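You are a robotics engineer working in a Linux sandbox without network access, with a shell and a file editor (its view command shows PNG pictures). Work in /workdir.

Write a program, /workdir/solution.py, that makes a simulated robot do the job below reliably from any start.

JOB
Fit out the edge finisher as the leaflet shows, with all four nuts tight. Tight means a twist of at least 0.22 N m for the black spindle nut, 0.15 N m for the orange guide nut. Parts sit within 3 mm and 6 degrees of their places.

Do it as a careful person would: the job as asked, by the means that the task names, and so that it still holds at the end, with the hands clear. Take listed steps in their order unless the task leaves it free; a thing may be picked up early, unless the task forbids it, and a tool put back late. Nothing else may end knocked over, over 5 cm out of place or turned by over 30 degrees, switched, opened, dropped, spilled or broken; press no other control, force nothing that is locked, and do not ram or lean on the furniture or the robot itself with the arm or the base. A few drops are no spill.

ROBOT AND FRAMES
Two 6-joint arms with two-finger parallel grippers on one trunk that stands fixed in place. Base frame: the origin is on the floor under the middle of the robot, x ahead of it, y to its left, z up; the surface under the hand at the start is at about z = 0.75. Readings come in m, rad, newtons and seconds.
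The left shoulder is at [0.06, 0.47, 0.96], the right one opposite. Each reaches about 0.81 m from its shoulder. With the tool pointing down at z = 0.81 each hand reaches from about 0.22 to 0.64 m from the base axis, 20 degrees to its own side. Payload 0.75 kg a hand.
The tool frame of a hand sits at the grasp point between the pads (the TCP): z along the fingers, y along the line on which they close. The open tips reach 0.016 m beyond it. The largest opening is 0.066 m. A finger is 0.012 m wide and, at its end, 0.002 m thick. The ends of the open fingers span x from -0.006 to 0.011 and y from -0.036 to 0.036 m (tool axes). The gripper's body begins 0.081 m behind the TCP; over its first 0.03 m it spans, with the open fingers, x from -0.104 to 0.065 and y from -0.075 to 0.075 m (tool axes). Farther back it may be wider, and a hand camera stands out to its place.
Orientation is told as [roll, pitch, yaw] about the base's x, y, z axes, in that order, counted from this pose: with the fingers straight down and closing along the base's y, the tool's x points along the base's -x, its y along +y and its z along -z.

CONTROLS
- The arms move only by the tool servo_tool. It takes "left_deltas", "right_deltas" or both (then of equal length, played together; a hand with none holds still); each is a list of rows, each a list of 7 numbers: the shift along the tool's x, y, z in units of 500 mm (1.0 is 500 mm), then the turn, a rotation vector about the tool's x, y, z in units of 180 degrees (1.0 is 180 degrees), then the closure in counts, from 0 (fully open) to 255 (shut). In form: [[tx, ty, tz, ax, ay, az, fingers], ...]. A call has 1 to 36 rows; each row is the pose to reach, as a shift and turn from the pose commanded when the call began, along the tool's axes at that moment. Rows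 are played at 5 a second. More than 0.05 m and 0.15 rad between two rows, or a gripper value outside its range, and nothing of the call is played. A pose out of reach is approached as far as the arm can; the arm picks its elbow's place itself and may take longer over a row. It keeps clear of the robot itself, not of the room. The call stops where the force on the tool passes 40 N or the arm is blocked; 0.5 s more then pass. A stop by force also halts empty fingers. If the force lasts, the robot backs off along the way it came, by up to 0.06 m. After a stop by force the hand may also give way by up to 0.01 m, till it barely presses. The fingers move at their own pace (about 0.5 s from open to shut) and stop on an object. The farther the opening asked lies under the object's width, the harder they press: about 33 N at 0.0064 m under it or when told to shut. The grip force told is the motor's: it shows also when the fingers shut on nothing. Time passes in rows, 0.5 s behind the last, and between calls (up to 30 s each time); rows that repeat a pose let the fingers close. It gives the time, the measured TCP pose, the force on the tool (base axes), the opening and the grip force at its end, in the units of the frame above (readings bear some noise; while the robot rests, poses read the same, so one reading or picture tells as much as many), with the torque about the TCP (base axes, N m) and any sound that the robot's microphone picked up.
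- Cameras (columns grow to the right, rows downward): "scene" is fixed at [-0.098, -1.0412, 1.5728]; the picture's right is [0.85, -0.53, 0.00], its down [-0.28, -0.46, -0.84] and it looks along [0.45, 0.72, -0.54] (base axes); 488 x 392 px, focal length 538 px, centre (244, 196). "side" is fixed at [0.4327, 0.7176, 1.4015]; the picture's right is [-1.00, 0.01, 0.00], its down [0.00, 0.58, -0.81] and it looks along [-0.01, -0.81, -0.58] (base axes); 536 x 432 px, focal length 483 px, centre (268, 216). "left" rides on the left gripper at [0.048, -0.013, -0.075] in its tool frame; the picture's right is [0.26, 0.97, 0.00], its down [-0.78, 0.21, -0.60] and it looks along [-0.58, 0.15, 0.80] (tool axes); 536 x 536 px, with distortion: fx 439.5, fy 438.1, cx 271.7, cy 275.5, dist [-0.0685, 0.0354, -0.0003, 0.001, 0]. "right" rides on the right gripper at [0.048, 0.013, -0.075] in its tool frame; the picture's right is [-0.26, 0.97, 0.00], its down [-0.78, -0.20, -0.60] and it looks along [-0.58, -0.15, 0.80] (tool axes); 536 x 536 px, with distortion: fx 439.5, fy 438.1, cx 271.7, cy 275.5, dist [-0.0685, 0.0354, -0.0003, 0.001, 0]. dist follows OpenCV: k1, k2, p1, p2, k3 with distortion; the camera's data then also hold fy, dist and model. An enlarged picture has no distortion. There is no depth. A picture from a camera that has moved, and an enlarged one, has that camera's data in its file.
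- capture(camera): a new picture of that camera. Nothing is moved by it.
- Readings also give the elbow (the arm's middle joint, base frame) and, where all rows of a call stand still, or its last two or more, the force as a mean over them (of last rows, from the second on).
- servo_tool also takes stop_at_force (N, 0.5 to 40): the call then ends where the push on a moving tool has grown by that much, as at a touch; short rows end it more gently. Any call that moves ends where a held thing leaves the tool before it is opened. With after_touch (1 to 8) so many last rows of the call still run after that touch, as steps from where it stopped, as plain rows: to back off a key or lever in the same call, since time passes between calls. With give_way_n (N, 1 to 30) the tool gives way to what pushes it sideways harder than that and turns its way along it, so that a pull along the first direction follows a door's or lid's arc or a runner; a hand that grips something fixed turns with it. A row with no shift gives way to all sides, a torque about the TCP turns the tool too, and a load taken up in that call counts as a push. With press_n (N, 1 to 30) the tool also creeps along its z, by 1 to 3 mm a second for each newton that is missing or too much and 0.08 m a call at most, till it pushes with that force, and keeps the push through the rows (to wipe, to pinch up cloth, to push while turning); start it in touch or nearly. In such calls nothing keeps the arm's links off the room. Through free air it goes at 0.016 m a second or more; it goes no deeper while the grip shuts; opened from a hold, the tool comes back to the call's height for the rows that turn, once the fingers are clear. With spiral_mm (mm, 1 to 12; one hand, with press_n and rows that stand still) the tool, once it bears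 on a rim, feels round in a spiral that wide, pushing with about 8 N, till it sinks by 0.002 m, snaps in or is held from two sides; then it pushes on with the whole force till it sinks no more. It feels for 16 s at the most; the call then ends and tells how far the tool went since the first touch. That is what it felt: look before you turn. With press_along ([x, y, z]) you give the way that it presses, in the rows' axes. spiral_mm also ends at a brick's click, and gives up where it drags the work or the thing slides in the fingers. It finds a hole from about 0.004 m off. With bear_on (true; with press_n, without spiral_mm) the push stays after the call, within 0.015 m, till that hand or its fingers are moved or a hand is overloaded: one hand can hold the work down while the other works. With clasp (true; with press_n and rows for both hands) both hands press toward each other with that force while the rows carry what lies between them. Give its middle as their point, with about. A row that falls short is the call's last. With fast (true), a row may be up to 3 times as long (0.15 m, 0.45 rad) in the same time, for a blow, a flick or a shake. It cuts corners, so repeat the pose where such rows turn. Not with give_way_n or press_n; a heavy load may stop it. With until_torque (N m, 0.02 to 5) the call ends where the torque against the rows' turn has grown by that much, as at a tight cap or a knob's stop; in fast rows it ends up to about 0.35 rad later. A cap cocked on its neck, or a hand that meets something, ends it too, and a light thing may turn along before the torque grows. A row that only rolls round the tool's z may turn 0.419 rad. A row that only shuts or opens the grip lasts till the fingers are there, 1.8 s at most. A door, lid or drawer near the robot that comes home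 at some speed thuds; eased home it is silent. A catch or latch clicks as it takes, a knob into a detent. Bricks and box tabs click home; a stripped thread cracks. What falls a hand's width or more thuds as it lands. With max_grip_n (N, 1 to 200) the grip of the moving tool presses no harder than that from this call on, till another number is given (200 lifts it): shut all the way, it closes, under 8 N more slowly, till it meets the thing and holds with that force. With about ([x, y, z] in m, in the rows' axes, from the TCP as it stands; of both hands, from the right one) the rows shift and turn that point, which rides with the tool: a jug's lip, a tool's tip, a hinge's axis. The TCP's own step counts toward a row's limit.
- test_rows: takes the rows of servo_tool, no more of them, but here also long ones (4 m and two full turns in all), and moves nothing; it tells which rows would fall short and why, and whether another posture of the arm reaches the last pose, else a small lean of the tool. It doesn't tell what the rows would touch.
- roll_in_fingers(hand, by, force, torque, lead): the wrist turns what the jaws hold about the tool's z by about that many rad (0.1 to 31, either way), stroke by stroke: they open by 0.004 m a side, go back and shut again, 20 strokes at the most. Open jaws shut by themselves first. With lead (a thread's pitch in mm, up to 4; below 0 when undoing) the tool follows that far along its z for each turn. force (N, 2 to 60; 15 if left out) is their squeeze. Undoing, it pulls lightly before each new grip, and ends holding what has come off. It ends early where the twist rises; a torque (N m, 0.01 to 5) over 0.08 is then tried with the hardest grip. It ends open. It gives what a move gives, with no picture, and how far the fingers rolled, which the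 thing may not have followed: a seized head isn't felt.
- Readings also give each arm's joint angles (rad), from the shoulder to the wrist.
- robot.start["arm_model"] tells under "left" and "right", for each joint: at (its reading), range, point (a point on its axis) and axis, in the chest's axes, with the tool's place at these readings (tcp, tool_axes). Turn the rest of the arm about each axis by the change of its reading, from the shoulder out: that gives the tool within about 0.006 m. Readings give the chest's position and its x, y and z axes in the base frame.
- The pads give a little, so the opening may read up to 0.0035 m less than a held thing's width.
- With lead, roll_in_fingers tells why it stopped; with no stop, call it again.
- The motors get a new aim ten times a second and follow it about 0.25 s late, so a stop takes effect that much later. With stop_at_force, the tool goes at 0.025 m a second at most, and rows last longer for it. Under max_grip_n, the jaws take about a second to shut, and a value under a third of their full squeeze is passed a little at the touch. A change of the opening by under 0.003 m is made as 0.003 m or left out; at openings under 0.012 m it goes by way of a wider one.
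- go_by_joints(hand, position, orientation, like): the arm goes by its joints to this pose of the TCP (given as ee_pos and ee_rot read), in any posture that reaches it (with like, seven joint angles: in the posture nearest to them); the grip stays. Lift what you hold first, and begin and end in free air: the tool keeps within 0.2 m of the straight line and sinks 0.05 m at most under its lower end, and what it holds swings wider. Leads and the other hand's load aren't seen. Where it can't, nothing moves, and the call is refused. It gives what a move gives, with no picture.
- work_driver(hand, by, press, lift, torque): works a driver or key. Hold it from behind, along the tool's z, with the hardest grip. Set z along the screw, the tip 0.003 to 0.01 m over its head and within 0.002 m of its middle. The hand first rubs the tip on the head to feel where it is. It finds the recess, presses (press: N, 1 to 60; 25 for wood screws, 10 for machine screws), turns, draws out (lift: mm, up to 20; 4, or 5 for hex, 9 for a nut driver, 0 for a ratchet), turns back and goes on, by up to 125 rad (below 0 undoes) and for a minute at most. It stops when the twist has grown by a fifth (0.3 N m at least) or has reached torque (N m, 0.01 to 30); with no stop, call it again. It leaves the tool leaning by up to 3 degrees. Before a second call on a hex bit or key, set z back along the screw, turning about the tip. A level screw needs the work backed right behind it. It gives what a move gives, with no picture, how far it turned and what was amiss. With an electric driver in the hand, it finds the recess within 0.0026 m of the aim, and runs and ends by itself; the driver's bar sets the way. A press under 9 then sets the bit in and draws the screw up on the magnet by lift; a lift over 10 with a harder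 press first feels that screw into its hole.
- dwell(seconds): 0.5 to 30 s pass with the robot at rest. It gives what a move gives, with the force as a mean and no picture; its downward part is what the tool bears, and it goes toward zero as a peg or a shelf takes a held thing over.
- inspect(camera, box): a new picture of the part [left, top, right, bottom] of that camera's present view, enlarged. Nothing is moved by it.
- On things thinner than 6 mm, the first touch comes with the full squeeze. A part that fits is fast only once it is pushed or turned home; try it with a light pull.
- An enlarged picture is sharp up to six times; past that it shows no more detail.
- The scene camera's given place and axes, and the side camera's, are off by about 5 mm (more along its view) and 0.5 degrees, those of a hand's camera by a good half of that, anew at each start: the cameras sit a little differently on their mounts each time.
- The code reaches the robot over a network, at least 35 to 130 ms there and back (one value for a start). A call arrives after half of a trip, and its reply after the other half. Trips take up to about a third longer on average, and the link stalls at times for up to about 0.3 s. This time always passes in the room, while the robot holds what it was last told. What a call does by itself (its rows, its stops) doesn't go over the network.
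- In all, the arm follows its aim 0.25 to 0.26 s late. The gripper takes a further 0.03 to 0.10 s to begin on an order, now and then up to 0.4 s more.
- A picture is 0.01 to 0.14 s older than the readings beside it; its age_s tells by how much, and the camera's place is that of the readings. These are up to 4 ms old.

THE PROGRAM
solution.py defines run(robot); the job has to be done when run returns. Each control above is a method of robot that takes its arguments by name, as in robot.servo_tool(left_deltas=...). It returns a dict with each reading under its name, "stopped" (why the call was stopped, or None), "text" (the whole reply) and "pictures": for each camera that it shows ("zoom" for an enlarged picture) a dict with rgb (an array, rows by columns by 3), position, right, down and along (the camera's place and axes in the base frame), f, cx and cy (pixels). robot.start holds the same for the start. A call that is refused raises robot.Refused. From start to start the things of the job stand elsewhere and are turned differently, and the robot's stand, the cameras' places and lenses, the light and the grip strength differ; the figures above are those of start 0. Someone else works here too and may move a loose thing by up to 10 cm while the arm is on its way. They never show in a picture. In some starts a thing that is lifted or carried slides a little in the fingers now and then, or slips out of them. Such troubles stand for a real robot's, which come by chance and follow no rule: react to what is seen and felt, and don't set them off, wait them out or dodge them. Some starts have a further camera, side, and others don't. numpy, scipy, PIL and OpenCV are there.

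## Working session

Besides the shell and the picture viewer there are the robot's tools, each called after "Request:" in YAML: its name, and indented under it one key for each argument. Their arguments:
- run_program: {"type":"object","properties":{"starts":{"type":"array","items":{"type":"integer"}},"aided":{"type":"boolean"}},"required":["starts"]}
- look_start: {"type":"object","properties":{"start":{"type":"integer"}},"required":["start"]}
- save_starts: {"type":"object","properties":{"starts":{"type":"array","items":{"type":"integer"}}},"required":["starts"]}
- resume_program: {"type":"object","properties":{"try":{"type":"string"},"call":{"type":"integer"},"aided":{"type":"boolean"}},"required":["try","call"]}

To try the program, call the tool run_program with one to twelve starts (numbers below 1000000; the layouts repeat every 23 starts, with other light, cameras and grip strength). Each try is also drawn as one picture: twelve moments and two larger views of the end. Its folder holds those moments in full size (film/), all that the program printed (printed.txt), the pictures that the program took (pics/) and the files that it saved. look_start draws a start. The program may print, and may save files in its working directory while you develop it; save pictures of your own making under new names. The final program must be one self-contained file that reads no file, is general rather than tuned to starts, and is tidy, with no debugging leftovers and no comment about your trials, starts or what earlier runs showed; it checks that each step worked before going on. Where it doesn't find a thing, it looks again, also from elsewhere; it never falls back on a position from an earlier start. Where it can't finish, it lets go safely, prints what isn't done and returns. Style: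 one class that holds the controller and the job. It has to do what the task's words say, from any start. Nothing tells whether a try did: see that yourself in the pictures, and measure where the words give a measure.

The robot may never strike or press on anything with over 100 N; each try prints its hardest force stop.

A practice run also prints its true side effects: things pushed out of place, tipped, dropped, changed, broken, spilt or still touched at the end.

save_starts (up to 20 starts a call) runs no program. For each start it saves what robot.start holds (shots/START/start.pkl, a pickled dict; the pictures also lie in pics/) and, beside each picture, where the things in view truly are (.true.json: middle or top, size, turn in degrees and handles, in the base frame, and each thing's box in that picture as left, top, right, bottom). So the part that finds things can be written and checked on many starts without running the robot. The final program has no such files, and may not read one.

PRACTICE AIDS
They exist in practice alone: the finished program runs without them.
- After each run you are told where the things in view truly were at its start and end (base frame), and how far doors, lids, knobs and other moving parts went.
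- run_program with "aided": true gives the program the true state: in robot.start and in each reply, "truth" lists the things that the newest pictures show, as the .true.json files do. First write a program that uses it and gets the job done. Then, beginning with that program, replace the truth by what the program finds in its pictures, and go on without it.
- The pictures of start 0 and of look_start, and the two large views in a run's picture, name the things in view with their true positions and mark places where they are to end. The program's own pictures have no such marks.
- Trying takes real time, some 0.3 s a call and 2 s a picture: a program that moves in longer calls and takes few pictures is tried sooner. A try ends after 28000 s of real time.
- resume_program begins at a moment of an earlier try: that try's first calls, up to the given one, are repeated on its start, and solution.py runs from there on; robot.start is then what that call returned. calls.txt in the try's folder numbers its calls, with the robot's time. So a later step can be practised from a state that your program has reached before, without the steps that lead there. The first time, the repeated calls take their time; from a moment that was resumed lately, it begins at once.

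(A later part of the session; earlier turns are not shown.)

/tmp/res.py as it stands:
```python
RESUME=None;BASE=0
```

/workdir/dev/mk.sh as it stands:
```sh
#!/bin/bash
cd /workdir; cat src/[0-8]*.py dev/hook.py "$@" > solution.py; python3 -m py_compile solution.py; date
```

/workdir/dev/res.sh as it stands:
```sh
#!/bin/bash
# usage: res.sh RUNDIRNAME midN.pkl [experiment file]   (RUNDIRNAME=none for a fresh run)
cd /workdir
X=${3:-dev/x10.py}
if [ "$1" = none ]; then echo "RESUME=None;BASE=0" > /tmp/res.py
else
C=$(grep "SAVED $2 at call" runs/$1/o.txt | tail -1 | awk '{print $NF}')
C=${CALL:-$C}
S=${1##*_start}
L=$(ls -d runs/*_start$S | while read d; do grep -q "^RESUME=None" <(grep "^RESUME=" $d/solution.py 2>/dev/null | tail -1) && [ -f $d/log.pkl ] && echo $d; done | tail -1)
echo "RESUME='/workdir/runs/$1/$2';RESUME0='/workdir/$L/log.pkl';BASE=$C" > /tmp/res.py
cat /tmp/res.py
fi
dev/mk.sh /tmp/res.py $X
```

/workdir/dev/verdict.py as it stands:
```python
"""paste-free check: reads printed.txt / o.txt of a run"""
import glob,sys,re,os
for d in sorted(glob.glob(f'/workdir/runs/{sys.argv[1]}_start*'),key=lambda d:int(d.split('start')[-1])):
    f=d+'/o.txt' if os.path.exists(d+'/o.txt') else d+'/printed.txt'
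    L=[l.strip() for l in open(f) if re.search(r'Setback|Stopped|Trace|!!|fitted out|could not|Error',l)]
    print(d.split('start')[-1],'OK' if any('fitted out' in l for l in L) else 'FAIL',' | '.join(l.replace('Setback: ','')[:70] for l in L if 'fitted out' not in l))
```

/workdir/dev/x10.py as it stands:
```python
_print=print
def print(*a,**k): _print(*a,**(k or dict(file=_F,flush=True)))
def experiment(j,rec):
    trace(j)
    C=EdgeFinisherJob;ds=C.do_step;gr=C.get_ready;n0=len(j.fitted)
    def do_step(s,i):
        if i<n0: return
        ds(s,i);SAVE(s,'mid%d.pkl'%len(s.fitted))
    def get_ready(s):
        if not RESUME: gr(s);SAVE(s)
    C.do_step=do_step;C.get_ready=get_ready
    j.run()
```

```bash
cd /workdir; for f in $(grep -lE "held thing left|slipped out" runs/*/o.txt); do echo "== $f"; grep -v "follow off" $f | grep -m1 -B3 -A0 -E "held thing left|slipped out" | cut -c1-160;  grep -A40 -m1 -E "held thing left|slipped out" $f | grep -m1 -E "locate" | cut -c1-160; done; ls -d runs/*_start* | wc -l; grep -l "fitted out" runs/*/o.txt runs/*/printed.txt | wc -l; dev/res.sh none x
```

```text
== runs/038_start4/o.txt
#351    gauge d [ 0.2 -0.2  0.4] [-0.3 -0.   0. ] share 0.78 at [-59.9  94.7  12.5] tilt [0.2 0.2] w 37.4 ([0.385, 0.105, 0.822], -61.0, 0)
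#353       stroke Tz -0.14 T [-0.23, -0.4, 0.14] F [3.0, 2.0, -10.0] yaw 0.03 w 20.8
#359    gauge d [ 0.1 -0.3  0.1] [-0.2 -0.1 -0. ] share 0.81 at [-60.   94.7  12.3] tilt [0.1 0.2] w 36.8 ([0.385, 0.105, 0.822], -62.0, 0)
#361    !! stopped in row 28 (left hand): the held thing left the tool; the commanded pose is now the measured one None
== runs/044_start2/o.txt
#1221 PLAN guide studs right lean 0.00 z 3.5 from [-134.    4.] yaw 1.40 w 36 c 1.0 to [-60.   0.   0.] yaw 1.57 c 1.7 
#1225    locate d [1.2 0.3 0.1] [-0.1  0.1  0. ] share 0.88 at [-134.3    4.8  -51.9] tilt [-0.   0.1] w 36.1 ([0.361, -0.036, 0.756], -100.0, 0)
#1233    check_hold d [-0.5 -0.5  0.8] [-0.2  0.1 -0. ] share 0.88 at [-133.     4.2  -26.1] tilt [-0.3 -0. ] w 23.0 ([0.362, -0.036, 0.781], -100.0, 0)
#1234    !! stopped in row 4 (right hand): the held thing left the tool; the commanded pose is now the measured one None
#1270    locate d [ 1.  -0.2 -0.1] [-0.  -0.1  0.1] share 0.88 at [-163.1   10.1  -52.1] tilt [-0.1 -0.1] w 42.0 ([0.332, -0.031, 0.756], -95.0, 180)
== runs/046_start10/o.txt
SAVED mid8.pkl at call 601
#601 PLAN collar short spindle left lean 0.40 z 3.8 from [-154.  323.] yaw -1.92 w 50 c 2.9 to [12. 50. 51.] yaw -0.87 c 2.2 
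#607    locate d [ 1.  -1.1 -0.1] [-0.  0.  0.] share 0.82 at [-155.3  322.2  -52.1] tilt [-0. -0.] w 50.0 ([0.342, 0.283, 0.754], -97.0, 0)
#615    !! stopped in row 5 (left hand): the held thing left the tool; the commanded pose is now the measured one None
#670    locate d [-1.1  0.7 -0.2] [ 0.   0.1 -0. ] share 0.84 at [ 116.9 -171.3  -52.2] tilt [0.1 0.1] w 51.1 ([0.612, -0.211, 0.754], -178.0, 0)
== runs/047_start12/o.txt
#428 PLAN spacer long spindle right lean 0.20 z 4.2 from [-231. -296.] yaw -1.40 w 40 c 2.0 to [ 12. -50.  41.] yaw 0.70 c 0.7 
#433    locate d [-0.7  0.8  0.2] [-0.  -0.1  0. ] share 0.84 at [-230.  -294.8  -51.8] tilt [0.  0.1] w 39.9 
#441    see_hold d [-0.9  0.6  0.7] [-0.2 -0.1  0. ] share 0.85 at [-229.1 -291.9  -25.9] tilt [ 0.  -0.1] w 20.7 
#443    !! stopped in row 7 (right hand): the held thing left the tool; the commanded pose is now the measured one None
#499    locate d [ 0.9 -1.   0.2] [-0.  -0.1 -0. ] share 0.76 at [-183.3 -255.4  -51.8] tilt [ 0.  -0.1] w 39.9 
== runs/047_start13/o.txt
#205 PLAN collar short spindle left lean 0.10 z 2.8 from [-136.  105.] yaw -0.87 w 47 c 0.1 to [12. 50.  0.] yaw -0.70 c 0.2 
#211    locate d [0.3 0.4 0.4] [ 0.  -0.1  0. ] share 0.73 at [-135.2  105.2  -51.6] tilt [-0.1  0.1] w 47.5 
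#218    see_hold d [0.3 0.7 1.2] [-0.   0.5  0. ] share 0.85 at [-134.   105.6  -26.5] tilt [ 0.4 -0.5] w 30.8 
#219    !! stopped in row 5 (left hand): the held thing left the tool; the commanded pose is now the measured one None
#275    locate d [0.3 0.5 0.4] [ 0.  -0.1  0. ] share 0.78 at [-134.4  105.6  -51.6] tilt [-0.1  0. ] w 49.9 
== runs/050_start15/o.txt
SAVED mid12.pkl at call 1044
#1044 PLAN guide left lean 0.10 z 3.8 from [-141.   89.] yaw -1.57 w 42 c 0.3 to [-60.   0.   0.] yaw -1.57 c 0.3 
#1050    locate d [ 1.2 -0.5  0.1] [ 0.  -0.1  0. ] share 0.87 at [-141.1   87.3  -51.9] tilt [-0.   0.1] w 41.5 ([0.305, 0.099, 0.756], -90.0, 0)
#1055    !! stopped in row 5 (left hand): the held thing left the tool; the commanded pose is now the measured one None
#1115    locate d [ 1.3 -0.5  0.1] [-0.  -0.1 -0. ] share 0.88 at [-140.8   87.6  -51.9] tilt [0.  0.1] w 42.0 ([0.305, 0.099, 0.756], -90.0, 0)
== runs/050_start8/o.txt
#552 PLAN spacer right lean 0.40 z 4.8 from [  79. -217.] yaw 0.52 w 40 c 2.0 to [ 12. -50.  41.] yaw 0.87 c 3.0 
#557    locate d [-1.1  0.5 -0.1] [-0.   0.1  0. ] share 0.86 at [  77.3 -217.2  -52.1] tilt [0.1 0.1] w 39.9 ([0.571, -0.158, 0.756], -10.0, 0)
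#566    see_hold d [-10.7   9.4   6.5] [ 0.8 -1.1 -0. ] share 0.10 at [  63.4 -214.   -20.8] tilt [-0.5 -1.1] w 0.0 ([0.573, -0.162, 0.756], -17.0, 0)
#567    !! stopped in row 1 (right hand): the held thing left the tool; the commanded pose is now the measured one None
#630    locate d [-1.4  1.7 -0.2] [-0.   0.1 -0. ] share 0.86 at [  79.2 -222.3  -52.2] tilt [0.  0.1] w 39.9 ([0.573, -0.162, 0.756], -17.0, 0)
138
43
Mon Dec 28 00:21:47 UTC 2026
```

Request:
run_program:
  starts: [35,40]
  aided: true

```text
start 35: the program ran to its end; ended at 1970 s after 1359 calls; force stops 0; side effects: none; picture: runs/053_start35/film.png
truly, at the start (base frame, m): steel collar middle [0.625, 0.288, 0.754], turned -70.0 degrees; sanding drum middle [0.45, 0.253, 0.771], turned 144.0 degrees; steel collar middle [0.306, 0.115, 0.754], turned 100.0 degrees; steel collar middle [0.61, -0.319, 0.754], turned -178.0 degrees; grooved burnisher middle [0.402, -0.337, 0.766], turned -66.0 degrees; brass spacer middle [0.265, -0.335, 0.756], turned -134.0 degrees; felt buff middle [0.548, -0.217, 0.759], turned -4.0 degrees; steel collar middle [0.364, -0.254, 0.754], turned 6.0 degrees; strap guide middle [0.367, -0.084, 0.756], turned 103.0 degrees; beeswax stick middle [0.616, -0.266, 0.777], turned -165.0 degrees; little gum jar middle [0.655, 0.192, 0.77], turned 18.0 degrees; black spindle nut middle [0.63, 0.09, 0.758], turned 69.0 degrees; orange guide nut middle [0.293, 0.296, 0.758], turned -22.0 degrees; black spindle nut middle [0.276, -0.137, 0.758], turned 74.0 degrees; orange guide nut middle [0.523, -0.332, 0.758], turned 10.0 degrees
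truly, at the end (base frame, m): steel collar middle [0.507, 0.011, 0.806], turned -96.0 degrees; sanding drum middle [0.507, 0.011, 0.832], turned 164.0 degrees; steel collar middle [0.507, 0.01, 0.857], turned 148.0 degrees; steel collar middle [0.507, -0.09, 0.806], turned -148.0 degrees; grooved burnisher middle [0.507, -0.09, 0.827], turned -85.0 degrees; brass spacer middle [0.507, -0.09, 0.849], turned 167.0 degrees; felt buff middle [0.507, -0.09, 0.864], turned -24.0 degrees; steel collar middle [0.507, -0.09, 0.877], turned -35.0 degrees; strap guide middle [0.37, -0.013, 0.799], turned 46.0 degrees; beeswax stick middle [0.556, -0.145, 0.829], turned -180.0 degrees; little gum jar middle [0.553, 0.064, 0.822], turned -2.0 degrees; black spindle nut middle [0.507, 0.01, 0.87], turned -8.0 degrees; orange guide nut middle [0.293, 0.296, 0.758], turned -22.0 degrees; black spindle nut middle [0.507, -0.09, 0.89], turned -92.0 degrees; orange guide nut middle [0.523, -0.332, 0.758], turned 10.0 degrees; scrap tray middle [0.445, -0.483, 0.763], turned -90.0 degrees

start 40: the program ran to its end; ended at 2221 s after 1358 calls; force stops 0; side effects: none; picture: runs/053_start40/film.png
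truly, at the start (base frame, m): steel collar middle [0.252, 0.323, 0.754], turned 145.0 degrees; sanding drum middle [0.368, 0.381, 0.771], turned 118.0 degrees; steel collar middle [0.34, 0.008, 0.754], turned 93.0 degrees; steel collar middle [0.329, -0.083, 0.754], turned 44.0 degrees; grooved burnisher middle [0.561, 0.061, 0.766], turned -154.0 degrees; brass spacer middle [0.572, -0.138, 0.756], turned 69.0 degrees; felt buff middle [0.445, -0.14, 0.759], turned -24.0 degrees; steel collar middle [0.217, 0.057, 0.754], turned -179.0 degrees; strap guide middle [0.277, 0.067, 0.756], turned -95.0 degrees; beeswax stick middle [0.358, -0.202, 0.777], turned -145.0 degrees; little gum jar middle [0.449, 0.35, 0.77], turned 54.0 degrees; black spindle nut middle [0.55, 0.227, 0.758], turned 91.0 degrees; orange guide nut middle [0.499, 0.442, 0.758], turned -178.0 degrees; black spindle nut middle [0.557, -0.079, 0.758], turned 146.0 degrees; orange guide nut middle [0.334, -0.144, 0.758], turned 125.0 degrees; scrap tray middle [0.395, -0.333, 0.763], turned -90.0 degrees
truly, at the end (base frame, m): steel collar middle [0.457, 0.16, 0.806], turned 125.0 degrees; sanding drum middle [0.457, 0.16, 0.832], turned 99.0 degrees; steel collar middle [0.457, 0.06, 0.877], turned 32.0 degrees; steel collar middle [0.457, 0.06, 0.806], turned 54.0 degrees; grooved burnisher middle [0.457, 0.06, 0.827], turned 163.0 degrees; brass spacer middle [0.457, 0.061, 0.849], turned 111.0 degrees; felt buff middle [0.457, 0.061, 0.864], turned 37.0 degrees; steel collar middle [0.457, 0.159, 0.857], turned 141.0 degrees; strap guide middle [0.386, 0.109, 0.808], turned -90.0 degrees; beeswax stick middle [0.505, 0.004, 0.829], turned 179.0 degrees; little gum jar middle [0.502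, 0.213, 0.822], turned 45.0 degrees; black spindle nut middle [0.457, 0.16, 0.87], turned -34.0 degrees; orange guide nut middle [0.385, 0.205, 0.822], turned 109.0 degrees; black spindle nut middle [0.457, 0.06, 0.89], turned 27.0 degrees; orange guide nut middle [0.385, 0.015, 0.822], turned 104.0 degrees; green casket middle [0.428, -0.52, 0.792], turned -90.0 degrees
```

```bash
cd /workdir; python3 dev/verdict.py 053 | cut -c1-900; grep -v "follow off" runs/053_start35/o.txt | sed -n '/SAVED mid12/,$p' | cut -c1-190 | head -30; grep -E "RESCUE|jar" runs/053_start35/o.txt | cut -c1-170 | head
```

```text
35 FAIL #1104    !! force left [-17.2, 21.5, 9.8] | the guide does not sit well in the fingers. | #1187    !! force left [30.3, -3.8, -2.3] | the left arm did not get where it was sent (blocked). | #1188    !! short row 1 (row 1: the arm can't take that pose from this | the left arm did not get where it was sent (blocked). | there is no room to take the guide to where it is needed. | there is no room to take the guide to where it is needed. | there is no room to take the guide to where it is needed. | Stopped: the guide could not be fitted to the studs.
40 OK 
SAVED mid12.pkl at call 1066
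#1066 PLAN guide left lean 0.40 z 4.8 from [-127.  -44.] yaw -1.34 w 32 c 5.9 to [-60.   0.   5.] yaw -1.57 c 6.6 
#1072    locate d [ 1.9 -1.3  0.1] [ 0.  -0.  -0.1] share 0.85 at [-128.3  -46.7  -51.9] tilt [-0.  0.] w 32.0 ([0.367, -0.084, 0.756], 103.0, 0)
#1078    see_hold d [-1.8  0.6  1.7] [ 0.  -0.2 -0.1] share 0.88 at [-128.5  -45.3  -27.1] tilt [0. 0.] w 23.0 ([0.368, -0.084, 0.78], 103.0, 0)
#1084    see_hold d [0.1 0.1 0. ] [-0.  -0.1 -0.1] share 0.85 at [-60.   -0.8  34.7] tilt [ 0.4 -0.1] w 23.0 ([0.436, -0.041, 0.842], 90.0, 0)
#1086    sight [0. 0. 0.] [0. 0. 0.]
#1095    sink left 0.5 in 4 F [-4.0, 4.0, 2.0] [-61.3  -0.2  19.1]
#1097    see_hold d [ 0.5 -0.1 -0.2] [-0.   0.1  0. ] share 0.86 at [-61.4  -0.7  18.9] tilt [ 0.4 -0.3] w 23.0 ([0.435, -0.041, 0.827], 90.0, 1)
#1104    !! force left [-17.2, 21.5, 9.8]
#1104    sink left 2.1 in 6 F [-17.0, 22.0, 10.0] [-59.8  -1.6   8.1]
#1104    let go at [-59.8  -1.6   8.1] tilt [ 0.5 -0.5] F [-17.0, 22.0, 10.0]
#1110    gauge d [-2.6 -0.4  7.9] [0.1 0.1 0. ] share 0.71 at [-60.2   2.6   7.9] tilt [-0.1 -0.1] w 34.3 ([0.436, -0.041, 0.816], 90.0, 0)
#1118    see_hold d [ 0.8 -0.4  1.2] [-0.  -0.2 -0. ] share 0.85 at [-59.6  -0.1  32.6] tilt [-0.1  0.3] w 23.0 ([0.436, -0.04, 0.841], 90.0, 0)
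#1122    see_hold d [ 0.1 -0.1  0.3] [-0.  -0.1  0. ] share 0.85 at [-60.4   0.3  33.6] tilt [-0.2 -0. ] w 23.0 ([0.435, -0.04, 0.841], 90.0, 0)
#1124    sight [0. 0. 0.] [0. 0. 0.]
#1134    sink left 0.6 in 7 F [4.0, -1.0, 7.0] [-58.7  -0.6  19.2]
#1136    see_hold d [-5.9  0.1 -0.2] [ 0.  -3.2  0.3] share 0.68 at [-58.6   5.3  18.8] tilt [-1.1  4.4] w 23.0 ([0.437, -0.04, 0.827], 91.0, 4)
#1141    see_hold d [ 6.1 -0.1 -0.3] [-0.  -0.2  0. ] share 0.84 at [-59.5  -6.1  34. ] tilt [-0.3  0.2] w 23.0 ([0.436, -0.046, 0.842], 90.0, 0)
#1143    sight [0. 0. 0.] [0. 0. 0.]
#1159    sink left -0.6 in 14 F [-3.0, 7.0, 8.0] [-56.6  -0.6  18. ]
#1161    see_hold d [-5.4  0.  -0.1] [ 0.  -3.4  0.7] share 0.68 at [-56.6   4.8  17.7] tilt [-1.1  5. ] w 23.0 ([0.439, -0.04, 0.826], 92.0, 5)
#1169    see_hold d [ 5.9 -0.2 -0.3] [-0.  -0.3 -0. ] share 0.83 at [-60.6  -5.3  35.5] tilt [-1.7  2.1] w 23.0 ([0.435, -0.045, 0.843], 90.0, 2)
#1171    sight [0. 0. 0.] [0. 0. 0.]
#1175    settle [ 1.3 -0.  -1.2] in 4 overtravel [-0. -0.  0.] [ -2.3   2.9 -19. ]
#1175    sink left 11.2 in 0 F [-2.0, 2.0, -0.0] [-61.1  -1.5  29.8]
#1177    see_hold d [0.4 0.3 0.7] [-0.   0.1 -0. ] share 0.85 at [-60.8  -1.9  30.5] tilt [-0.1  0.1] w 23.0 ([0.435, -0.041, 0.838], 90.0, 1)
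#1183    settle [ 0.1 -3.9  4.2] in 5 overtravel [1.8 4.3 1.6] [-20.3  12.2 -46.2]
#1185    see_hold d [2.4 0.1 0.8] [-0.  -9.2 -0.2] share 0.83 at [-59.8   1.5  30.2] tilt [0.3 8. ] w 23.0 ([0.437, -0.039, 0.838], 91.0, 8)
Setback: the guide does not sit well in the fingers.
#1187    !! force left [30.3, -3.8, -2.3]
#111 RESCUE drag black nut left at [132. 133.] cost 2.5 lean 0.60 head -0.88 cant 0.00 [-57.  57.   0.]
#116 RESCUE drag black nut left at [133. 129.] cost 2.8 lean 0.60 head -0.88 cant 0.00 [-50.  87.   0.]
#174 STOCK missing [] weakest [('felt', 2.35), ('burnisher', 2.45), ('jar', 2.45)]
#174 PLAN jar left lean 0.40 z 22.3 from [157. 236.] yaw -0.35 w 51 c 3.0 to [ 58. 103.   0.] yaw -0.70 c 2.1 
#179 PLAN jar left lean 0.40 z 22.3 from [158. 233.] yaw -0.35 w 51 c 3.4 to [ 58. 103.   0.] yaw -0.70 c 2.1 
#1244 RESCUE drag guide right at [213. -99.] cost 11.1 lean 0.65 head 0.01 cant 0.00 [-116.  -31.    0.]
```

View /workdir/runs/053_start35/film.png

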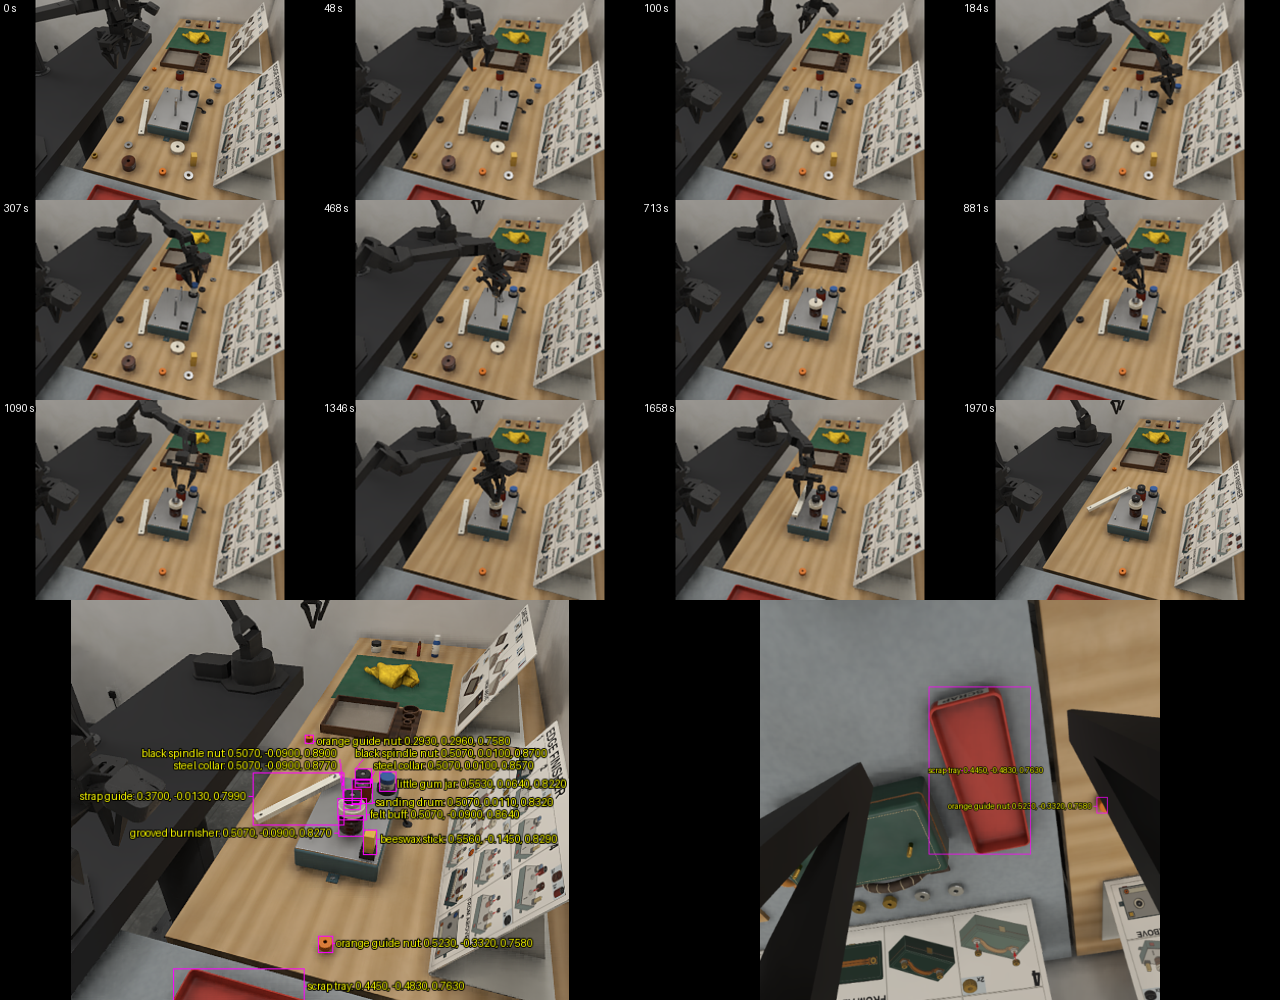

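```bash
cd /workdir; ls; ls runs | tail -20; wc -l src/*.py; cat src/50_hands.py
```

```text
__pycache__
dev
pics
runs
shots
solution.py
src
src_bak_044
src_bak_047
src_bak_052
start0
v
051_start29
051_start30
051_start32
051_start33
051_start34
051_start42
052_start31
052_start35
052_start36
052_start37
052_start38
052_start39
052_start40
052_start41
052_start43
052_start44
052_start45
052_start56
053_start35
053_start40
   293 src/00_head.py
   245 src/10_arm.py
   348 src/20_fit.py
    48 src/30_parts.py
   155 src/35_survey.py
   136 src/40_room.py
   204 src/45_plan.py
   347 src/50_hands.py
   114 src/60_job.py
     4 src/90_run.py
  1894 total

    # -------------------------------------------------------------------------------------- handling

    def measure(self, hand, kind, guess, *searches):
        """Fit a part, at about this pose in the world, in a close picture. Tells its pose and how well it fits.

        A search is a spread, a reach and a depth; the wider ones are made only where the first do not fit well.
        """
        shape = PARTS[kind]
        view = self.look(hand, None if kind == "guide" else apply(guess, UP * 0.7 * shape.height),
                         1.2 * shape.radius + 0.3 * shape.height + 6)
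        held = self.arm[hand].held
        squashed = (self.opening(hand) + 0.7) / (2 * shape.radius) if held and held.kind == kind and kind in SQUEEZE else 1.0
        best = None
        for search in searches:
            fit = self.fit_part(view, kind, inverse(view.camera) @ guess, *search, squashed=squashed)
            if best is None or fit.share > best.share + 0.08:
                best = fit
            if best.share > 0.62:
                break
        return view.camera @ best.pose, best.share

    def lookout(self, hand, part, grasp):
        """Go to where the hand's camera has a part's top in view, if possible straight above this grasp."""
        arm, picture = self.arm[hand], self.robot.start["pictures"][hand]
        width = OPEN * (1 - arm.closure / 255)
        view = SimpleNamespace(picture=picture, rgb=picture["rgb"], hand=hand)
        view.blocked = self.finger_mask(view, width)
        near = self.machine @ part.place @ grasp
        top = apply(self.machine @ part.place, UP * PARTS[part.kind].height)
        ahead = heading(top - arm.shoulder)
        above = [shifted(near, UP * (top[2] + rise - near[2, 3])) for rise in (15, 30, 50, 80)]
        aside = [self.viewpoint(hand, top, ahead + swing, lean, top[2] + rise)
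                 for rise in (50, 100, 160) for lean in (0, 0.25, 0.5) for swing in np.arange(-2.1, 2.2, 0.35)]
        best, relief = (-np.inf, None), self.relief()
        for tips, detour in ((above, 0), (aside, 0.15)):
            tips = np.array([self.within_reach(arm, tip, 3) for tip in tips])
            cost, room = self.rate(hand, width, tips, relief)
            for tip in tips[np.isfinite(cost) & (room > 4)]:
                camera = tip @ inverse(arm.tip)
                shows = self.showing(view, part, camera) * (2.5 if part.kind == "guide" else 1)
                score = min(shows, 0.7) - np.linalg.norm(camera[:3, 3] - top) / 1500 - detour
                best = max(best, (score, tip), key=lambda pair: pair[0])
            if best[0] > 0.45:
                break
        if best[1] is None:
            raise Setback(f"the {part.kind} cannot be looked at")
        self.travel(hand, best[1])

    def locate(self, hand, part, grasp, width):
        """Look closely at a loose part, which may lie on something low, and correct its place. Tells by how much."""
        self.ask_opening(hand, width)
        self.lookout(hand, part, grasp)
        found, share = self.measure(hand, part.kind, self.machine @ part.place,
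                                    (self.doubt(part.kind, 4), 7), (self.doubt(part.kind, 4, 2, 0.06), 7, 2))
        if share < 0.42:
            raise Setback(f"the {part.kind} is no longer where it was")
        before, found = part.place, inverse(self.machine) @ found
        part.place = levelled(found, max(found[2, 3], before[2, 3]) if found[2, 2] < 0.9995 else before[2, 3])
        return np.linalg.norm(difference(before, part.place) * (1, 1, 0, 0, 0, 15))

    def lower_round(self, hand, part, grasp):
        """Bring the open fingers down round a part."""
        tip = self.machine @ part.place @ grasp
        above = shifted(tip, UP * max(PARTS[part.kind].height - grasp[2, 3] + 8, 13))
        self.travel(hand, above)
        self.settle(hand, above, level=1.2, height=3, angle=0.015)
        self.move(hand, [shifted(tip, UP * 2)], 5)
        error = self.settle(hand, tip, level=0.8, height=1.2, angle=0.05)
        if np.abs(error).max() > 3.5:
            raise Setback(f"the fingers do not get down round the {part.kind}")

    def rise(self, hand, by):
        self.move(hand, [shifted(self.tip_pose(hand), UP * by)], 8)

    def grips(self, hand, kind):
        return (-9 if kind in SQUEEZE else -5) < self.opening(hand) - 2 * PARTS[kind].radius < 2.5

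    def pick_up(self, hand, part, grasp):
        arm = self.arm[hand]
        self.lower_round(hand, part, grasp)
        self.set_opening(hand, 0, max_grip_n=SQUEEZE.get(part.kind, FULL_GRIP))
        if not self.grips(hand, part.kind):
            self.set_opening(hand, 2 * (PARTS[part.kind].radius + SLACK))
            raise Setback(f"the fingers missed the {part.kind}")
        arm.held = SimpleNamespace(kind=part.kind, pose=inverse(self.tip_pose(hand)) @ self.machine @ part.place)
        self.loose = [other for other in self.loose if other is not part]
        self.rise(hand, 25)
        self.see_hold(hand)

    def see_hold(self, hand):
        """Make sure that the hand still has its part, and see how that sits in the fingers. Tells whether it shows."""
        held = self.arm[hand].held
        if not self.grips(hand, held.kind):
            raise Setback(f"the {held.kind} slipped out of the fingers")
        spin, flat_sided = self.doubt(held.kind, 1)[5], held.kind == "guide"
        searches = [([reach] * 3 + [0.002 if flat_sided else tilt, tilt, spin], reach, reach - 1)
                    for reach, tilt in ((3, 0.02), (8, 0.03), (5, 0.1))]
        found, share = self.measure(hand, held.kind, self.tip_pose(hand) @ held.pose, *searches)
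        if share > 0.45:
            held.pose = inverse(self.tip_pose(hand)) @ found
        return share > 0.45

    def check_hold(self, hand, grasp):
        held = self.arm[hand].held
        if not self.see_hold(hand) or (grasp @ held.pose)[2, 2] < np.cos(0.25):
            raise Setback(f"the {held.kind} does not sit well in the fingers")

    def held_place(self, hand):
        return inverse(self.machine) @ self.tip_pose(hand) @ self.arm[hand].held.pose

    def let_go(self, hand, width):
        """Ease off any push and open the fingers. Tells the part as it stands then."""
        arm, push = self.arm[hand], -self.overtravel(hand)[2]
        if push > 2:
            self.play(hand, [shifted(arm.aim, UP * push)] * 2)
        part = SimpleNamespace(kind=arm.held.kind, place=self.held_place(hand))
        self.set_opening(hand, width)
        arm.held = None
        return part

    def set_down(self, way):
        """Put the held part on the table."""
        hand, held = way.hand, self.arm[way.hand].held
        goal = self.machine @ way.place
        self.travel(hand, shifted(goal, UP * 20) @ inverse(held.pose))
        self.see_hold(hand)
        foot = inverse(held.pose)[:3, 3] * (1, 1, 0)
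        self.settle(hand, shifted(goal, UP * 8) @ inverse(held.pose), apply(held.pose, foot), level=2, height=2)
        self.sink(hand, apply(goal, foot) - UP, apply(held.pose, foot))
        part = self.let_go(hand, way.width)
        part.place = levelled(part.place, -PLATE_HEIGHT)
        self.loose.append(part)
        self.rise(hand, PARTS[part.kind].height - way.grasp[2, 3] + 15)

    def put_aside(self, hand):
        """Set the held part down on a free spot of the table."""
        held, relief = self.arm[hand].held, self.relief()
        ways = [way for spot in self.free_spots(held.kind, relief)
                for way in self.berths(held.kind, spot, relief, gaps=(0, 5, 12), grasps=[(inverse(held.pose), 0)])
                if way.hand == hand]
        if not any(np.isfinite(way.cost) for way in ways):
            raise Setback(f"there is no room to set the {held.kind} down")
        self.set_down(min(ways, key=lambda way: way.cost))

    def fetch(self, kind, goals, grasps=None):
        """Take a part in a grasp that suits one of these goals, by way of the table if need be. Tells the plan for it."""
        for _ in range(6):
            plan = self.plan(kind, goals, grasps)
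            plan.part.place = plan.source.place
            if self.locate(plan.source.hand, plan.part, plan.source.grasp, plan.source.width) > 3:
                continue
            self.pick_up(plan.source.hand, plan.part, plan.source.grasp)
            if plan.final:
                return plan
            self.set_down(plan.goal)
        raise Setback(f"the {kind} cannot be taken in the right grasp")

    def pinch(self, part, way):
        """Lift a part from where it is hard to get at."""
        part.place = way.place
        if self.locate(way.hand, part, way.grasp, way.width) < 3:
            self.pick_up(way.hand, part, way.grasp)
            self.put_aside(way.hand)

    def drag(self, part, way):
        """Put a corner of the shut fingers in a part's hole and pull the part along the table."""
        hand, grasp, part.place = way.hand, inverse(way.place) @ way.tip, way.place
        if self.locate(hand, part, grasp, 0) > 3:
            return
        tip = self.machine @ part.place @ grasp
        corner = self.lowest_corner(tip)
        self.travel(hand, shifted(tip, UP * 20))
        self.settle(hand, shifted(tip, UP * 7), corner, level=0.7)
        tip = shifted(tip, UP * (self.sink(hand, apply(tip, corner) - 3 * UP, corner, 6, 6.3) - 8))
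        self.follow(hand, [tip, shifted(tip, self.machine[:3, :3] @ way.shift)], pace=5, free=False)
        self.rise(hand, 25)
        self.survey()

    def rake(self, part, ways):
        """Take the guide by one end and push a part along the table with the other, a short way at a time."""
        plan = self.fetch("guide", ways, self.rake_grasps())
        way, hand, held = plan.goal, plan.goal.hand, self.arm[plan.goal.hand].held
        rod, length = way.tip @ inverse(plan.source.grasp), np.linalg.norm(way.shift)
        ahead, aside = way.shift / length, np.cross(UP, way.shift / length)

        def behind_part(shift):
            moved = (part.place - way.place)[:3, 3]
            return self.machine @ shifted(rod, moved - aside * np.clip(moved @ aside, -2, 2) + shift) @ inverse(held.pose)

        self.travel(hand, behind_part(UP * 45))
        for stroke in range(int(length / 30) + 4):
            self.see_hold(hand)
            found, share = self.measure(hand, part.kind, self.machine @ part.place, (self.doubt(part.kind, 4), 7), (self.doubt(part.kind, 8), 16))
            if share > 0.42:
                part.place = levelled(inverse(self.machine) @ found, part.place[2, 3])
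            left = length - (part.place - way.place)[:3, 3] @ ahead
            if left < 6:
                break
            end = apply(held.pose, (GUIDE_HALF_LENGTH, 0, 6))
            if not stroke:
                self.settle(hand, behind_part(UP * 45), end, level=1.2, height=3)
            self.settle(hand, behind_part(0), end, level=1, height=1)
            self.move(hand, [behind_part(ahead * (STAND_OFF + min(left, 30)))], 4)
            part.place = shifted(part.place, ahead * min(left, 30))
            self.move(hand, [behind_part(0)], 8)
        self.rise(hand, 60)
        self.set_down(plan.source)
        self.survey()

    def sight_machine(self, hand):
        """The machine's pose as it shows from where the hand is now."""
        view = self.look(hand)
        fit = self.fit_edges(view, self.machine_edges, inverse(view.camera) @ self.machine, [0.5] * 3 + [0.001] * 3, 9)
        return view.camera @ fit.pose if fit.share > 0.5 and fit.support > 30 else self.machine

    def insert(self, way, step):
        """Lower the held part onto its post or into its socket, and let it go there."""
        hand, held = way.hand, self.arm[way.hand].held
        top = SITES[step.site][3]
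        self.travel(hand, self.machine @ levelled(way.place, top + 13) @ inverse(held.pose))
        for miss in ((0, 0), (0, 0), (1.5, 0), (-1.5, 0), (0, 1.5), (0, -1.5)):
            self.settle(hand, self.machine @ levelled(way.place, top + 8) @ inverse(held.pose), held.pose[:3, 3], level=1, height=2)
            self.check_hold(hand, way.grasp)
            mouth = self.sight_machine(hand) @ levelled(way.place, top) @ pose(None, (*miss, 0))
            self.settle(hand, shifted(mouth, UP * 3) @ inverse(held.pose), held.pose[:3, 3], level=0.45, height=1.2)
            depth, enough = (4.5, 1.8) if step.kind in PITCH else (7, 4)
            self.sink(hand, mouth[:3, 3] - UP * depth, held.pose[:3, 3], 10, depth + 0.3)
            if self.see_hold(hand):
                offset = difference(mouth, self.tip_pose(hand) @ held.pose)
                if offset[2] < -enough and np.linalg.norm(offset[:2]) < 2.4 and np.linalg.norm(offset[3:5]) < 0.12:
                    break
            self.rise(hand, 8)
        else:
            raise Setback(f"the {step.kind} does not go on the {step.site}")
        if step.kind in PITCH:
            self.start_thread(hand)
        else:
            self.slide_down(hand, shifted(mouth, UP * (way.place[2, 3] + 1 - top))[:3, 3])
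        height = self.let_go(hand, way.width).place[2, 3]
        place = levelled(way.place, height if step.kind in PITCH else step.seat)
        self.fitted.append(SimpleNamespace(kind=step.kind, way=way, place=place))
        self.rise(hand, PARTS[step.kind].height - way.grasp[2, 3] + 12)

    def slide_down(self, hand, goal):
        """Lower the held part along what guides it. Where it catches high up, ease off and sway it; the rest it can slide alone."""
        point = self.arm[hand].held.pose[:3, 3]
        way = goal - apply(self.tip_pose(hand), point)
        tip = shifted(self.tip_pose(hand), way)
        if way[2] < -12:
            self.follow(hand, [shifted(tip, 9 * UP)], pace=6, free=False)
        for sway in (2.5, 3.5, 4.5, 0):
            left = self.sink(hand, goal, point, 5)
            if left < 12 or not sway:
                break
            self.follow(hand, [shifted(tip, sway * np.sin(0.8 * k) * along(0.2 * k) + UP * max(left + 4 - 0.3 * k, 0))
                               for k in range(33)], free=False)

    def gauge(self, hand, part, travel=0.0, least=0.42):
        """How far above its place, by about this much at most, a part on the machine stands; None if it does not show."""
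        for lift in np.arange(0, travel + 1, 15):
            found, share = self.measure(hand, part.kind, self.machine @ shifted(part.place, UP * lift),
                                        (self.doubt(part.kind, 1, 3, 0.005), 3, 4), (self.doubt(part.kind, 2, 8, 0.01), 8, 10))
            offset = (inverse(self.machine) @ found - part.place)[:3, 3]
            if share > least and np.linalg.norm(offset[:2]) < 3.5:
                return offset[2]
        return None

    # ------------------------------------------------------------------------------------------ nuts

    def round_nut(self, place, grasp, yaws, lead=0.0):
        """The poses of the fingers as they go round a nut's axis, sinking by lead for each turn."""
        return np.array([self.machine @ pose(turn(UP * yaw), place[:3, 3] + UP * lead * (yaw - yaws[0]) / (2 * np.pi)) @ grasp
                         for yaw in yaws])

    def start_thread(self, hand):
        """Give the held nut its first turn, with a light push."""
        held, place = self.arm[hand].held, self.held_place(hand)
        tips = self.round_nut(shifted(place, -2 * UP), inverse(held.pose), heading(place[:, 0]) - np.arange(0.1, 2.4, 0.1))
        count = np.r_[np.isfinite(self.rate(hand, 2 * (PARTS[held.kind].radius + SLACK), tips, self.relief())[0]), False].argmin()
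        if count:
            self.follow(hand, tips[:count], free=False, until_torque=0.2)

    def nut_yaw(self, way):
        """How far the fingers have gone round the nut."""
        middle = way.yaws.mean()
        return middle + wrap(heading((inverse(self.machine) @ self.tip_pose(way.hand) @ inverse(way.grasp))[:, 0]) - middle)

    def regrip(self, way, nut, seat):
        """Open the fingers and take them back round the nut. Tells how far above its seat that still is."""
        hand = way.hand
        self.set_opening(hand, 2 * PARTS[nut.kind].radius + 12)
        back = self.round_nut(nut.place, way.grasp, np.r_[way.yaws[way.yaws > self.nut_yaw(way)][::-1], way.yaws[0]])
        self.move(hand, back, 40)
        self.settle(hand, back[-1], level=0.8, height=1.6, angle=0.03)
        above = self.gauge(hand, nut)
        if above is None:
            raise Setback(f"the {nut.kind} does not show on its thread")
        height = nut.place[2, 3] + above
        nut.place[2, 3] = max(nut.place[2, 3] + 0.7 * above, seat)
        return height - seat

    def grip_nut(self, hand, nut, force):
        self.set_opening(hand, 0, max_grip_n=force)
        if not self.grips(hand, nut.kind):
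            raise Setback(f"the fingers missed the {nut.kind}")

    def stroke(self, way, nut, yaws):
        """Turn the gripped nut through these yaws. Tells how far the fingers have crept off it sideways."""
        tips = self.round_nut(nut.place, way.grasp, yaws, PITCH[nut.kind])
        self.follow(way.hand, tips[1:], free=False)
        nut.place[2, 3] -= PITCH[nut.kind] * (yaws[0] - yaws[-1]) / (2 * np.pi)
        return abs(difference(tips[-1], self.tip_pose(way.hand))[0])

    def pull(self, way, nut, step):
        """Turn the gripped nut by steps until the fingers slip round it. Tells whether the twist has shown it tight."""
        yaw, tight = way.yaws[0], 0
        while yaw - step > way.yaws[-1] and tight < 3:
            crept = self.stroke(way, nut, [yaw, yaw - step])
            twist = -np.dot(self.reading[way.hand + "_torque"], self.read_tool(way.hand)[:3, 2])
            tight += twist > TIGHT[nut.kind] + WRIST_FRICTION
            yaw, step = yaw - step, 0.12 if twist > 2.5 * WRIST_FRICTION else step
            if crept > 4.5:
                break
        return tight > 0

    def tighten(self, step):
        """Run the nut down with a light grip, then pull it with the full one, which slips before a thread can strip."""
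        nut, pitch = self.fitted[-1], PITCH[step.kind]
        way = self.plan_strokes(nut, step.seat)
        first, last = way.yaws[[0, -1]]
        self.ask_opening(way.hand, 2 * PARTS[nut.kind].radius + 12)
        self.lower_round(way.hand, SimpleNamespace(kind=nut.kind, place=pose(turn(UP * first), nut.place[:3, 3])), way.grasp)
        tight = 0
        for _ in range(int(2 * np.pi * (nut.place[2, 3] - step.seat + 3) / pitch / (first - last)) + 12):
            gap = self.regrip(way, nut, step.seat)
            if gap > 1.5:
                self.grip_nut(way.hand, nut, 12)
                self.stroke(way, nut, way.yaws[way.yaws > first - 2 * np.pi * (gap - 1) / pitch])
            else:
                self.grip_nut(way.hand, nut, FULL_GRIP)
                tight += self.pull(way, nut, 0.12 if tight else 0.25)
                nut.place[2, 3] = max(nut.place[2, 3], step.seat)
            if tight == 3:
                self.set_opening(way.hand, 2 * PARTS[nut.kind].radius + 12)
                return self.rise(way.hand, 30)
        raise Setback(f"the {step.kind} on the {step.site} does not get tight")
```

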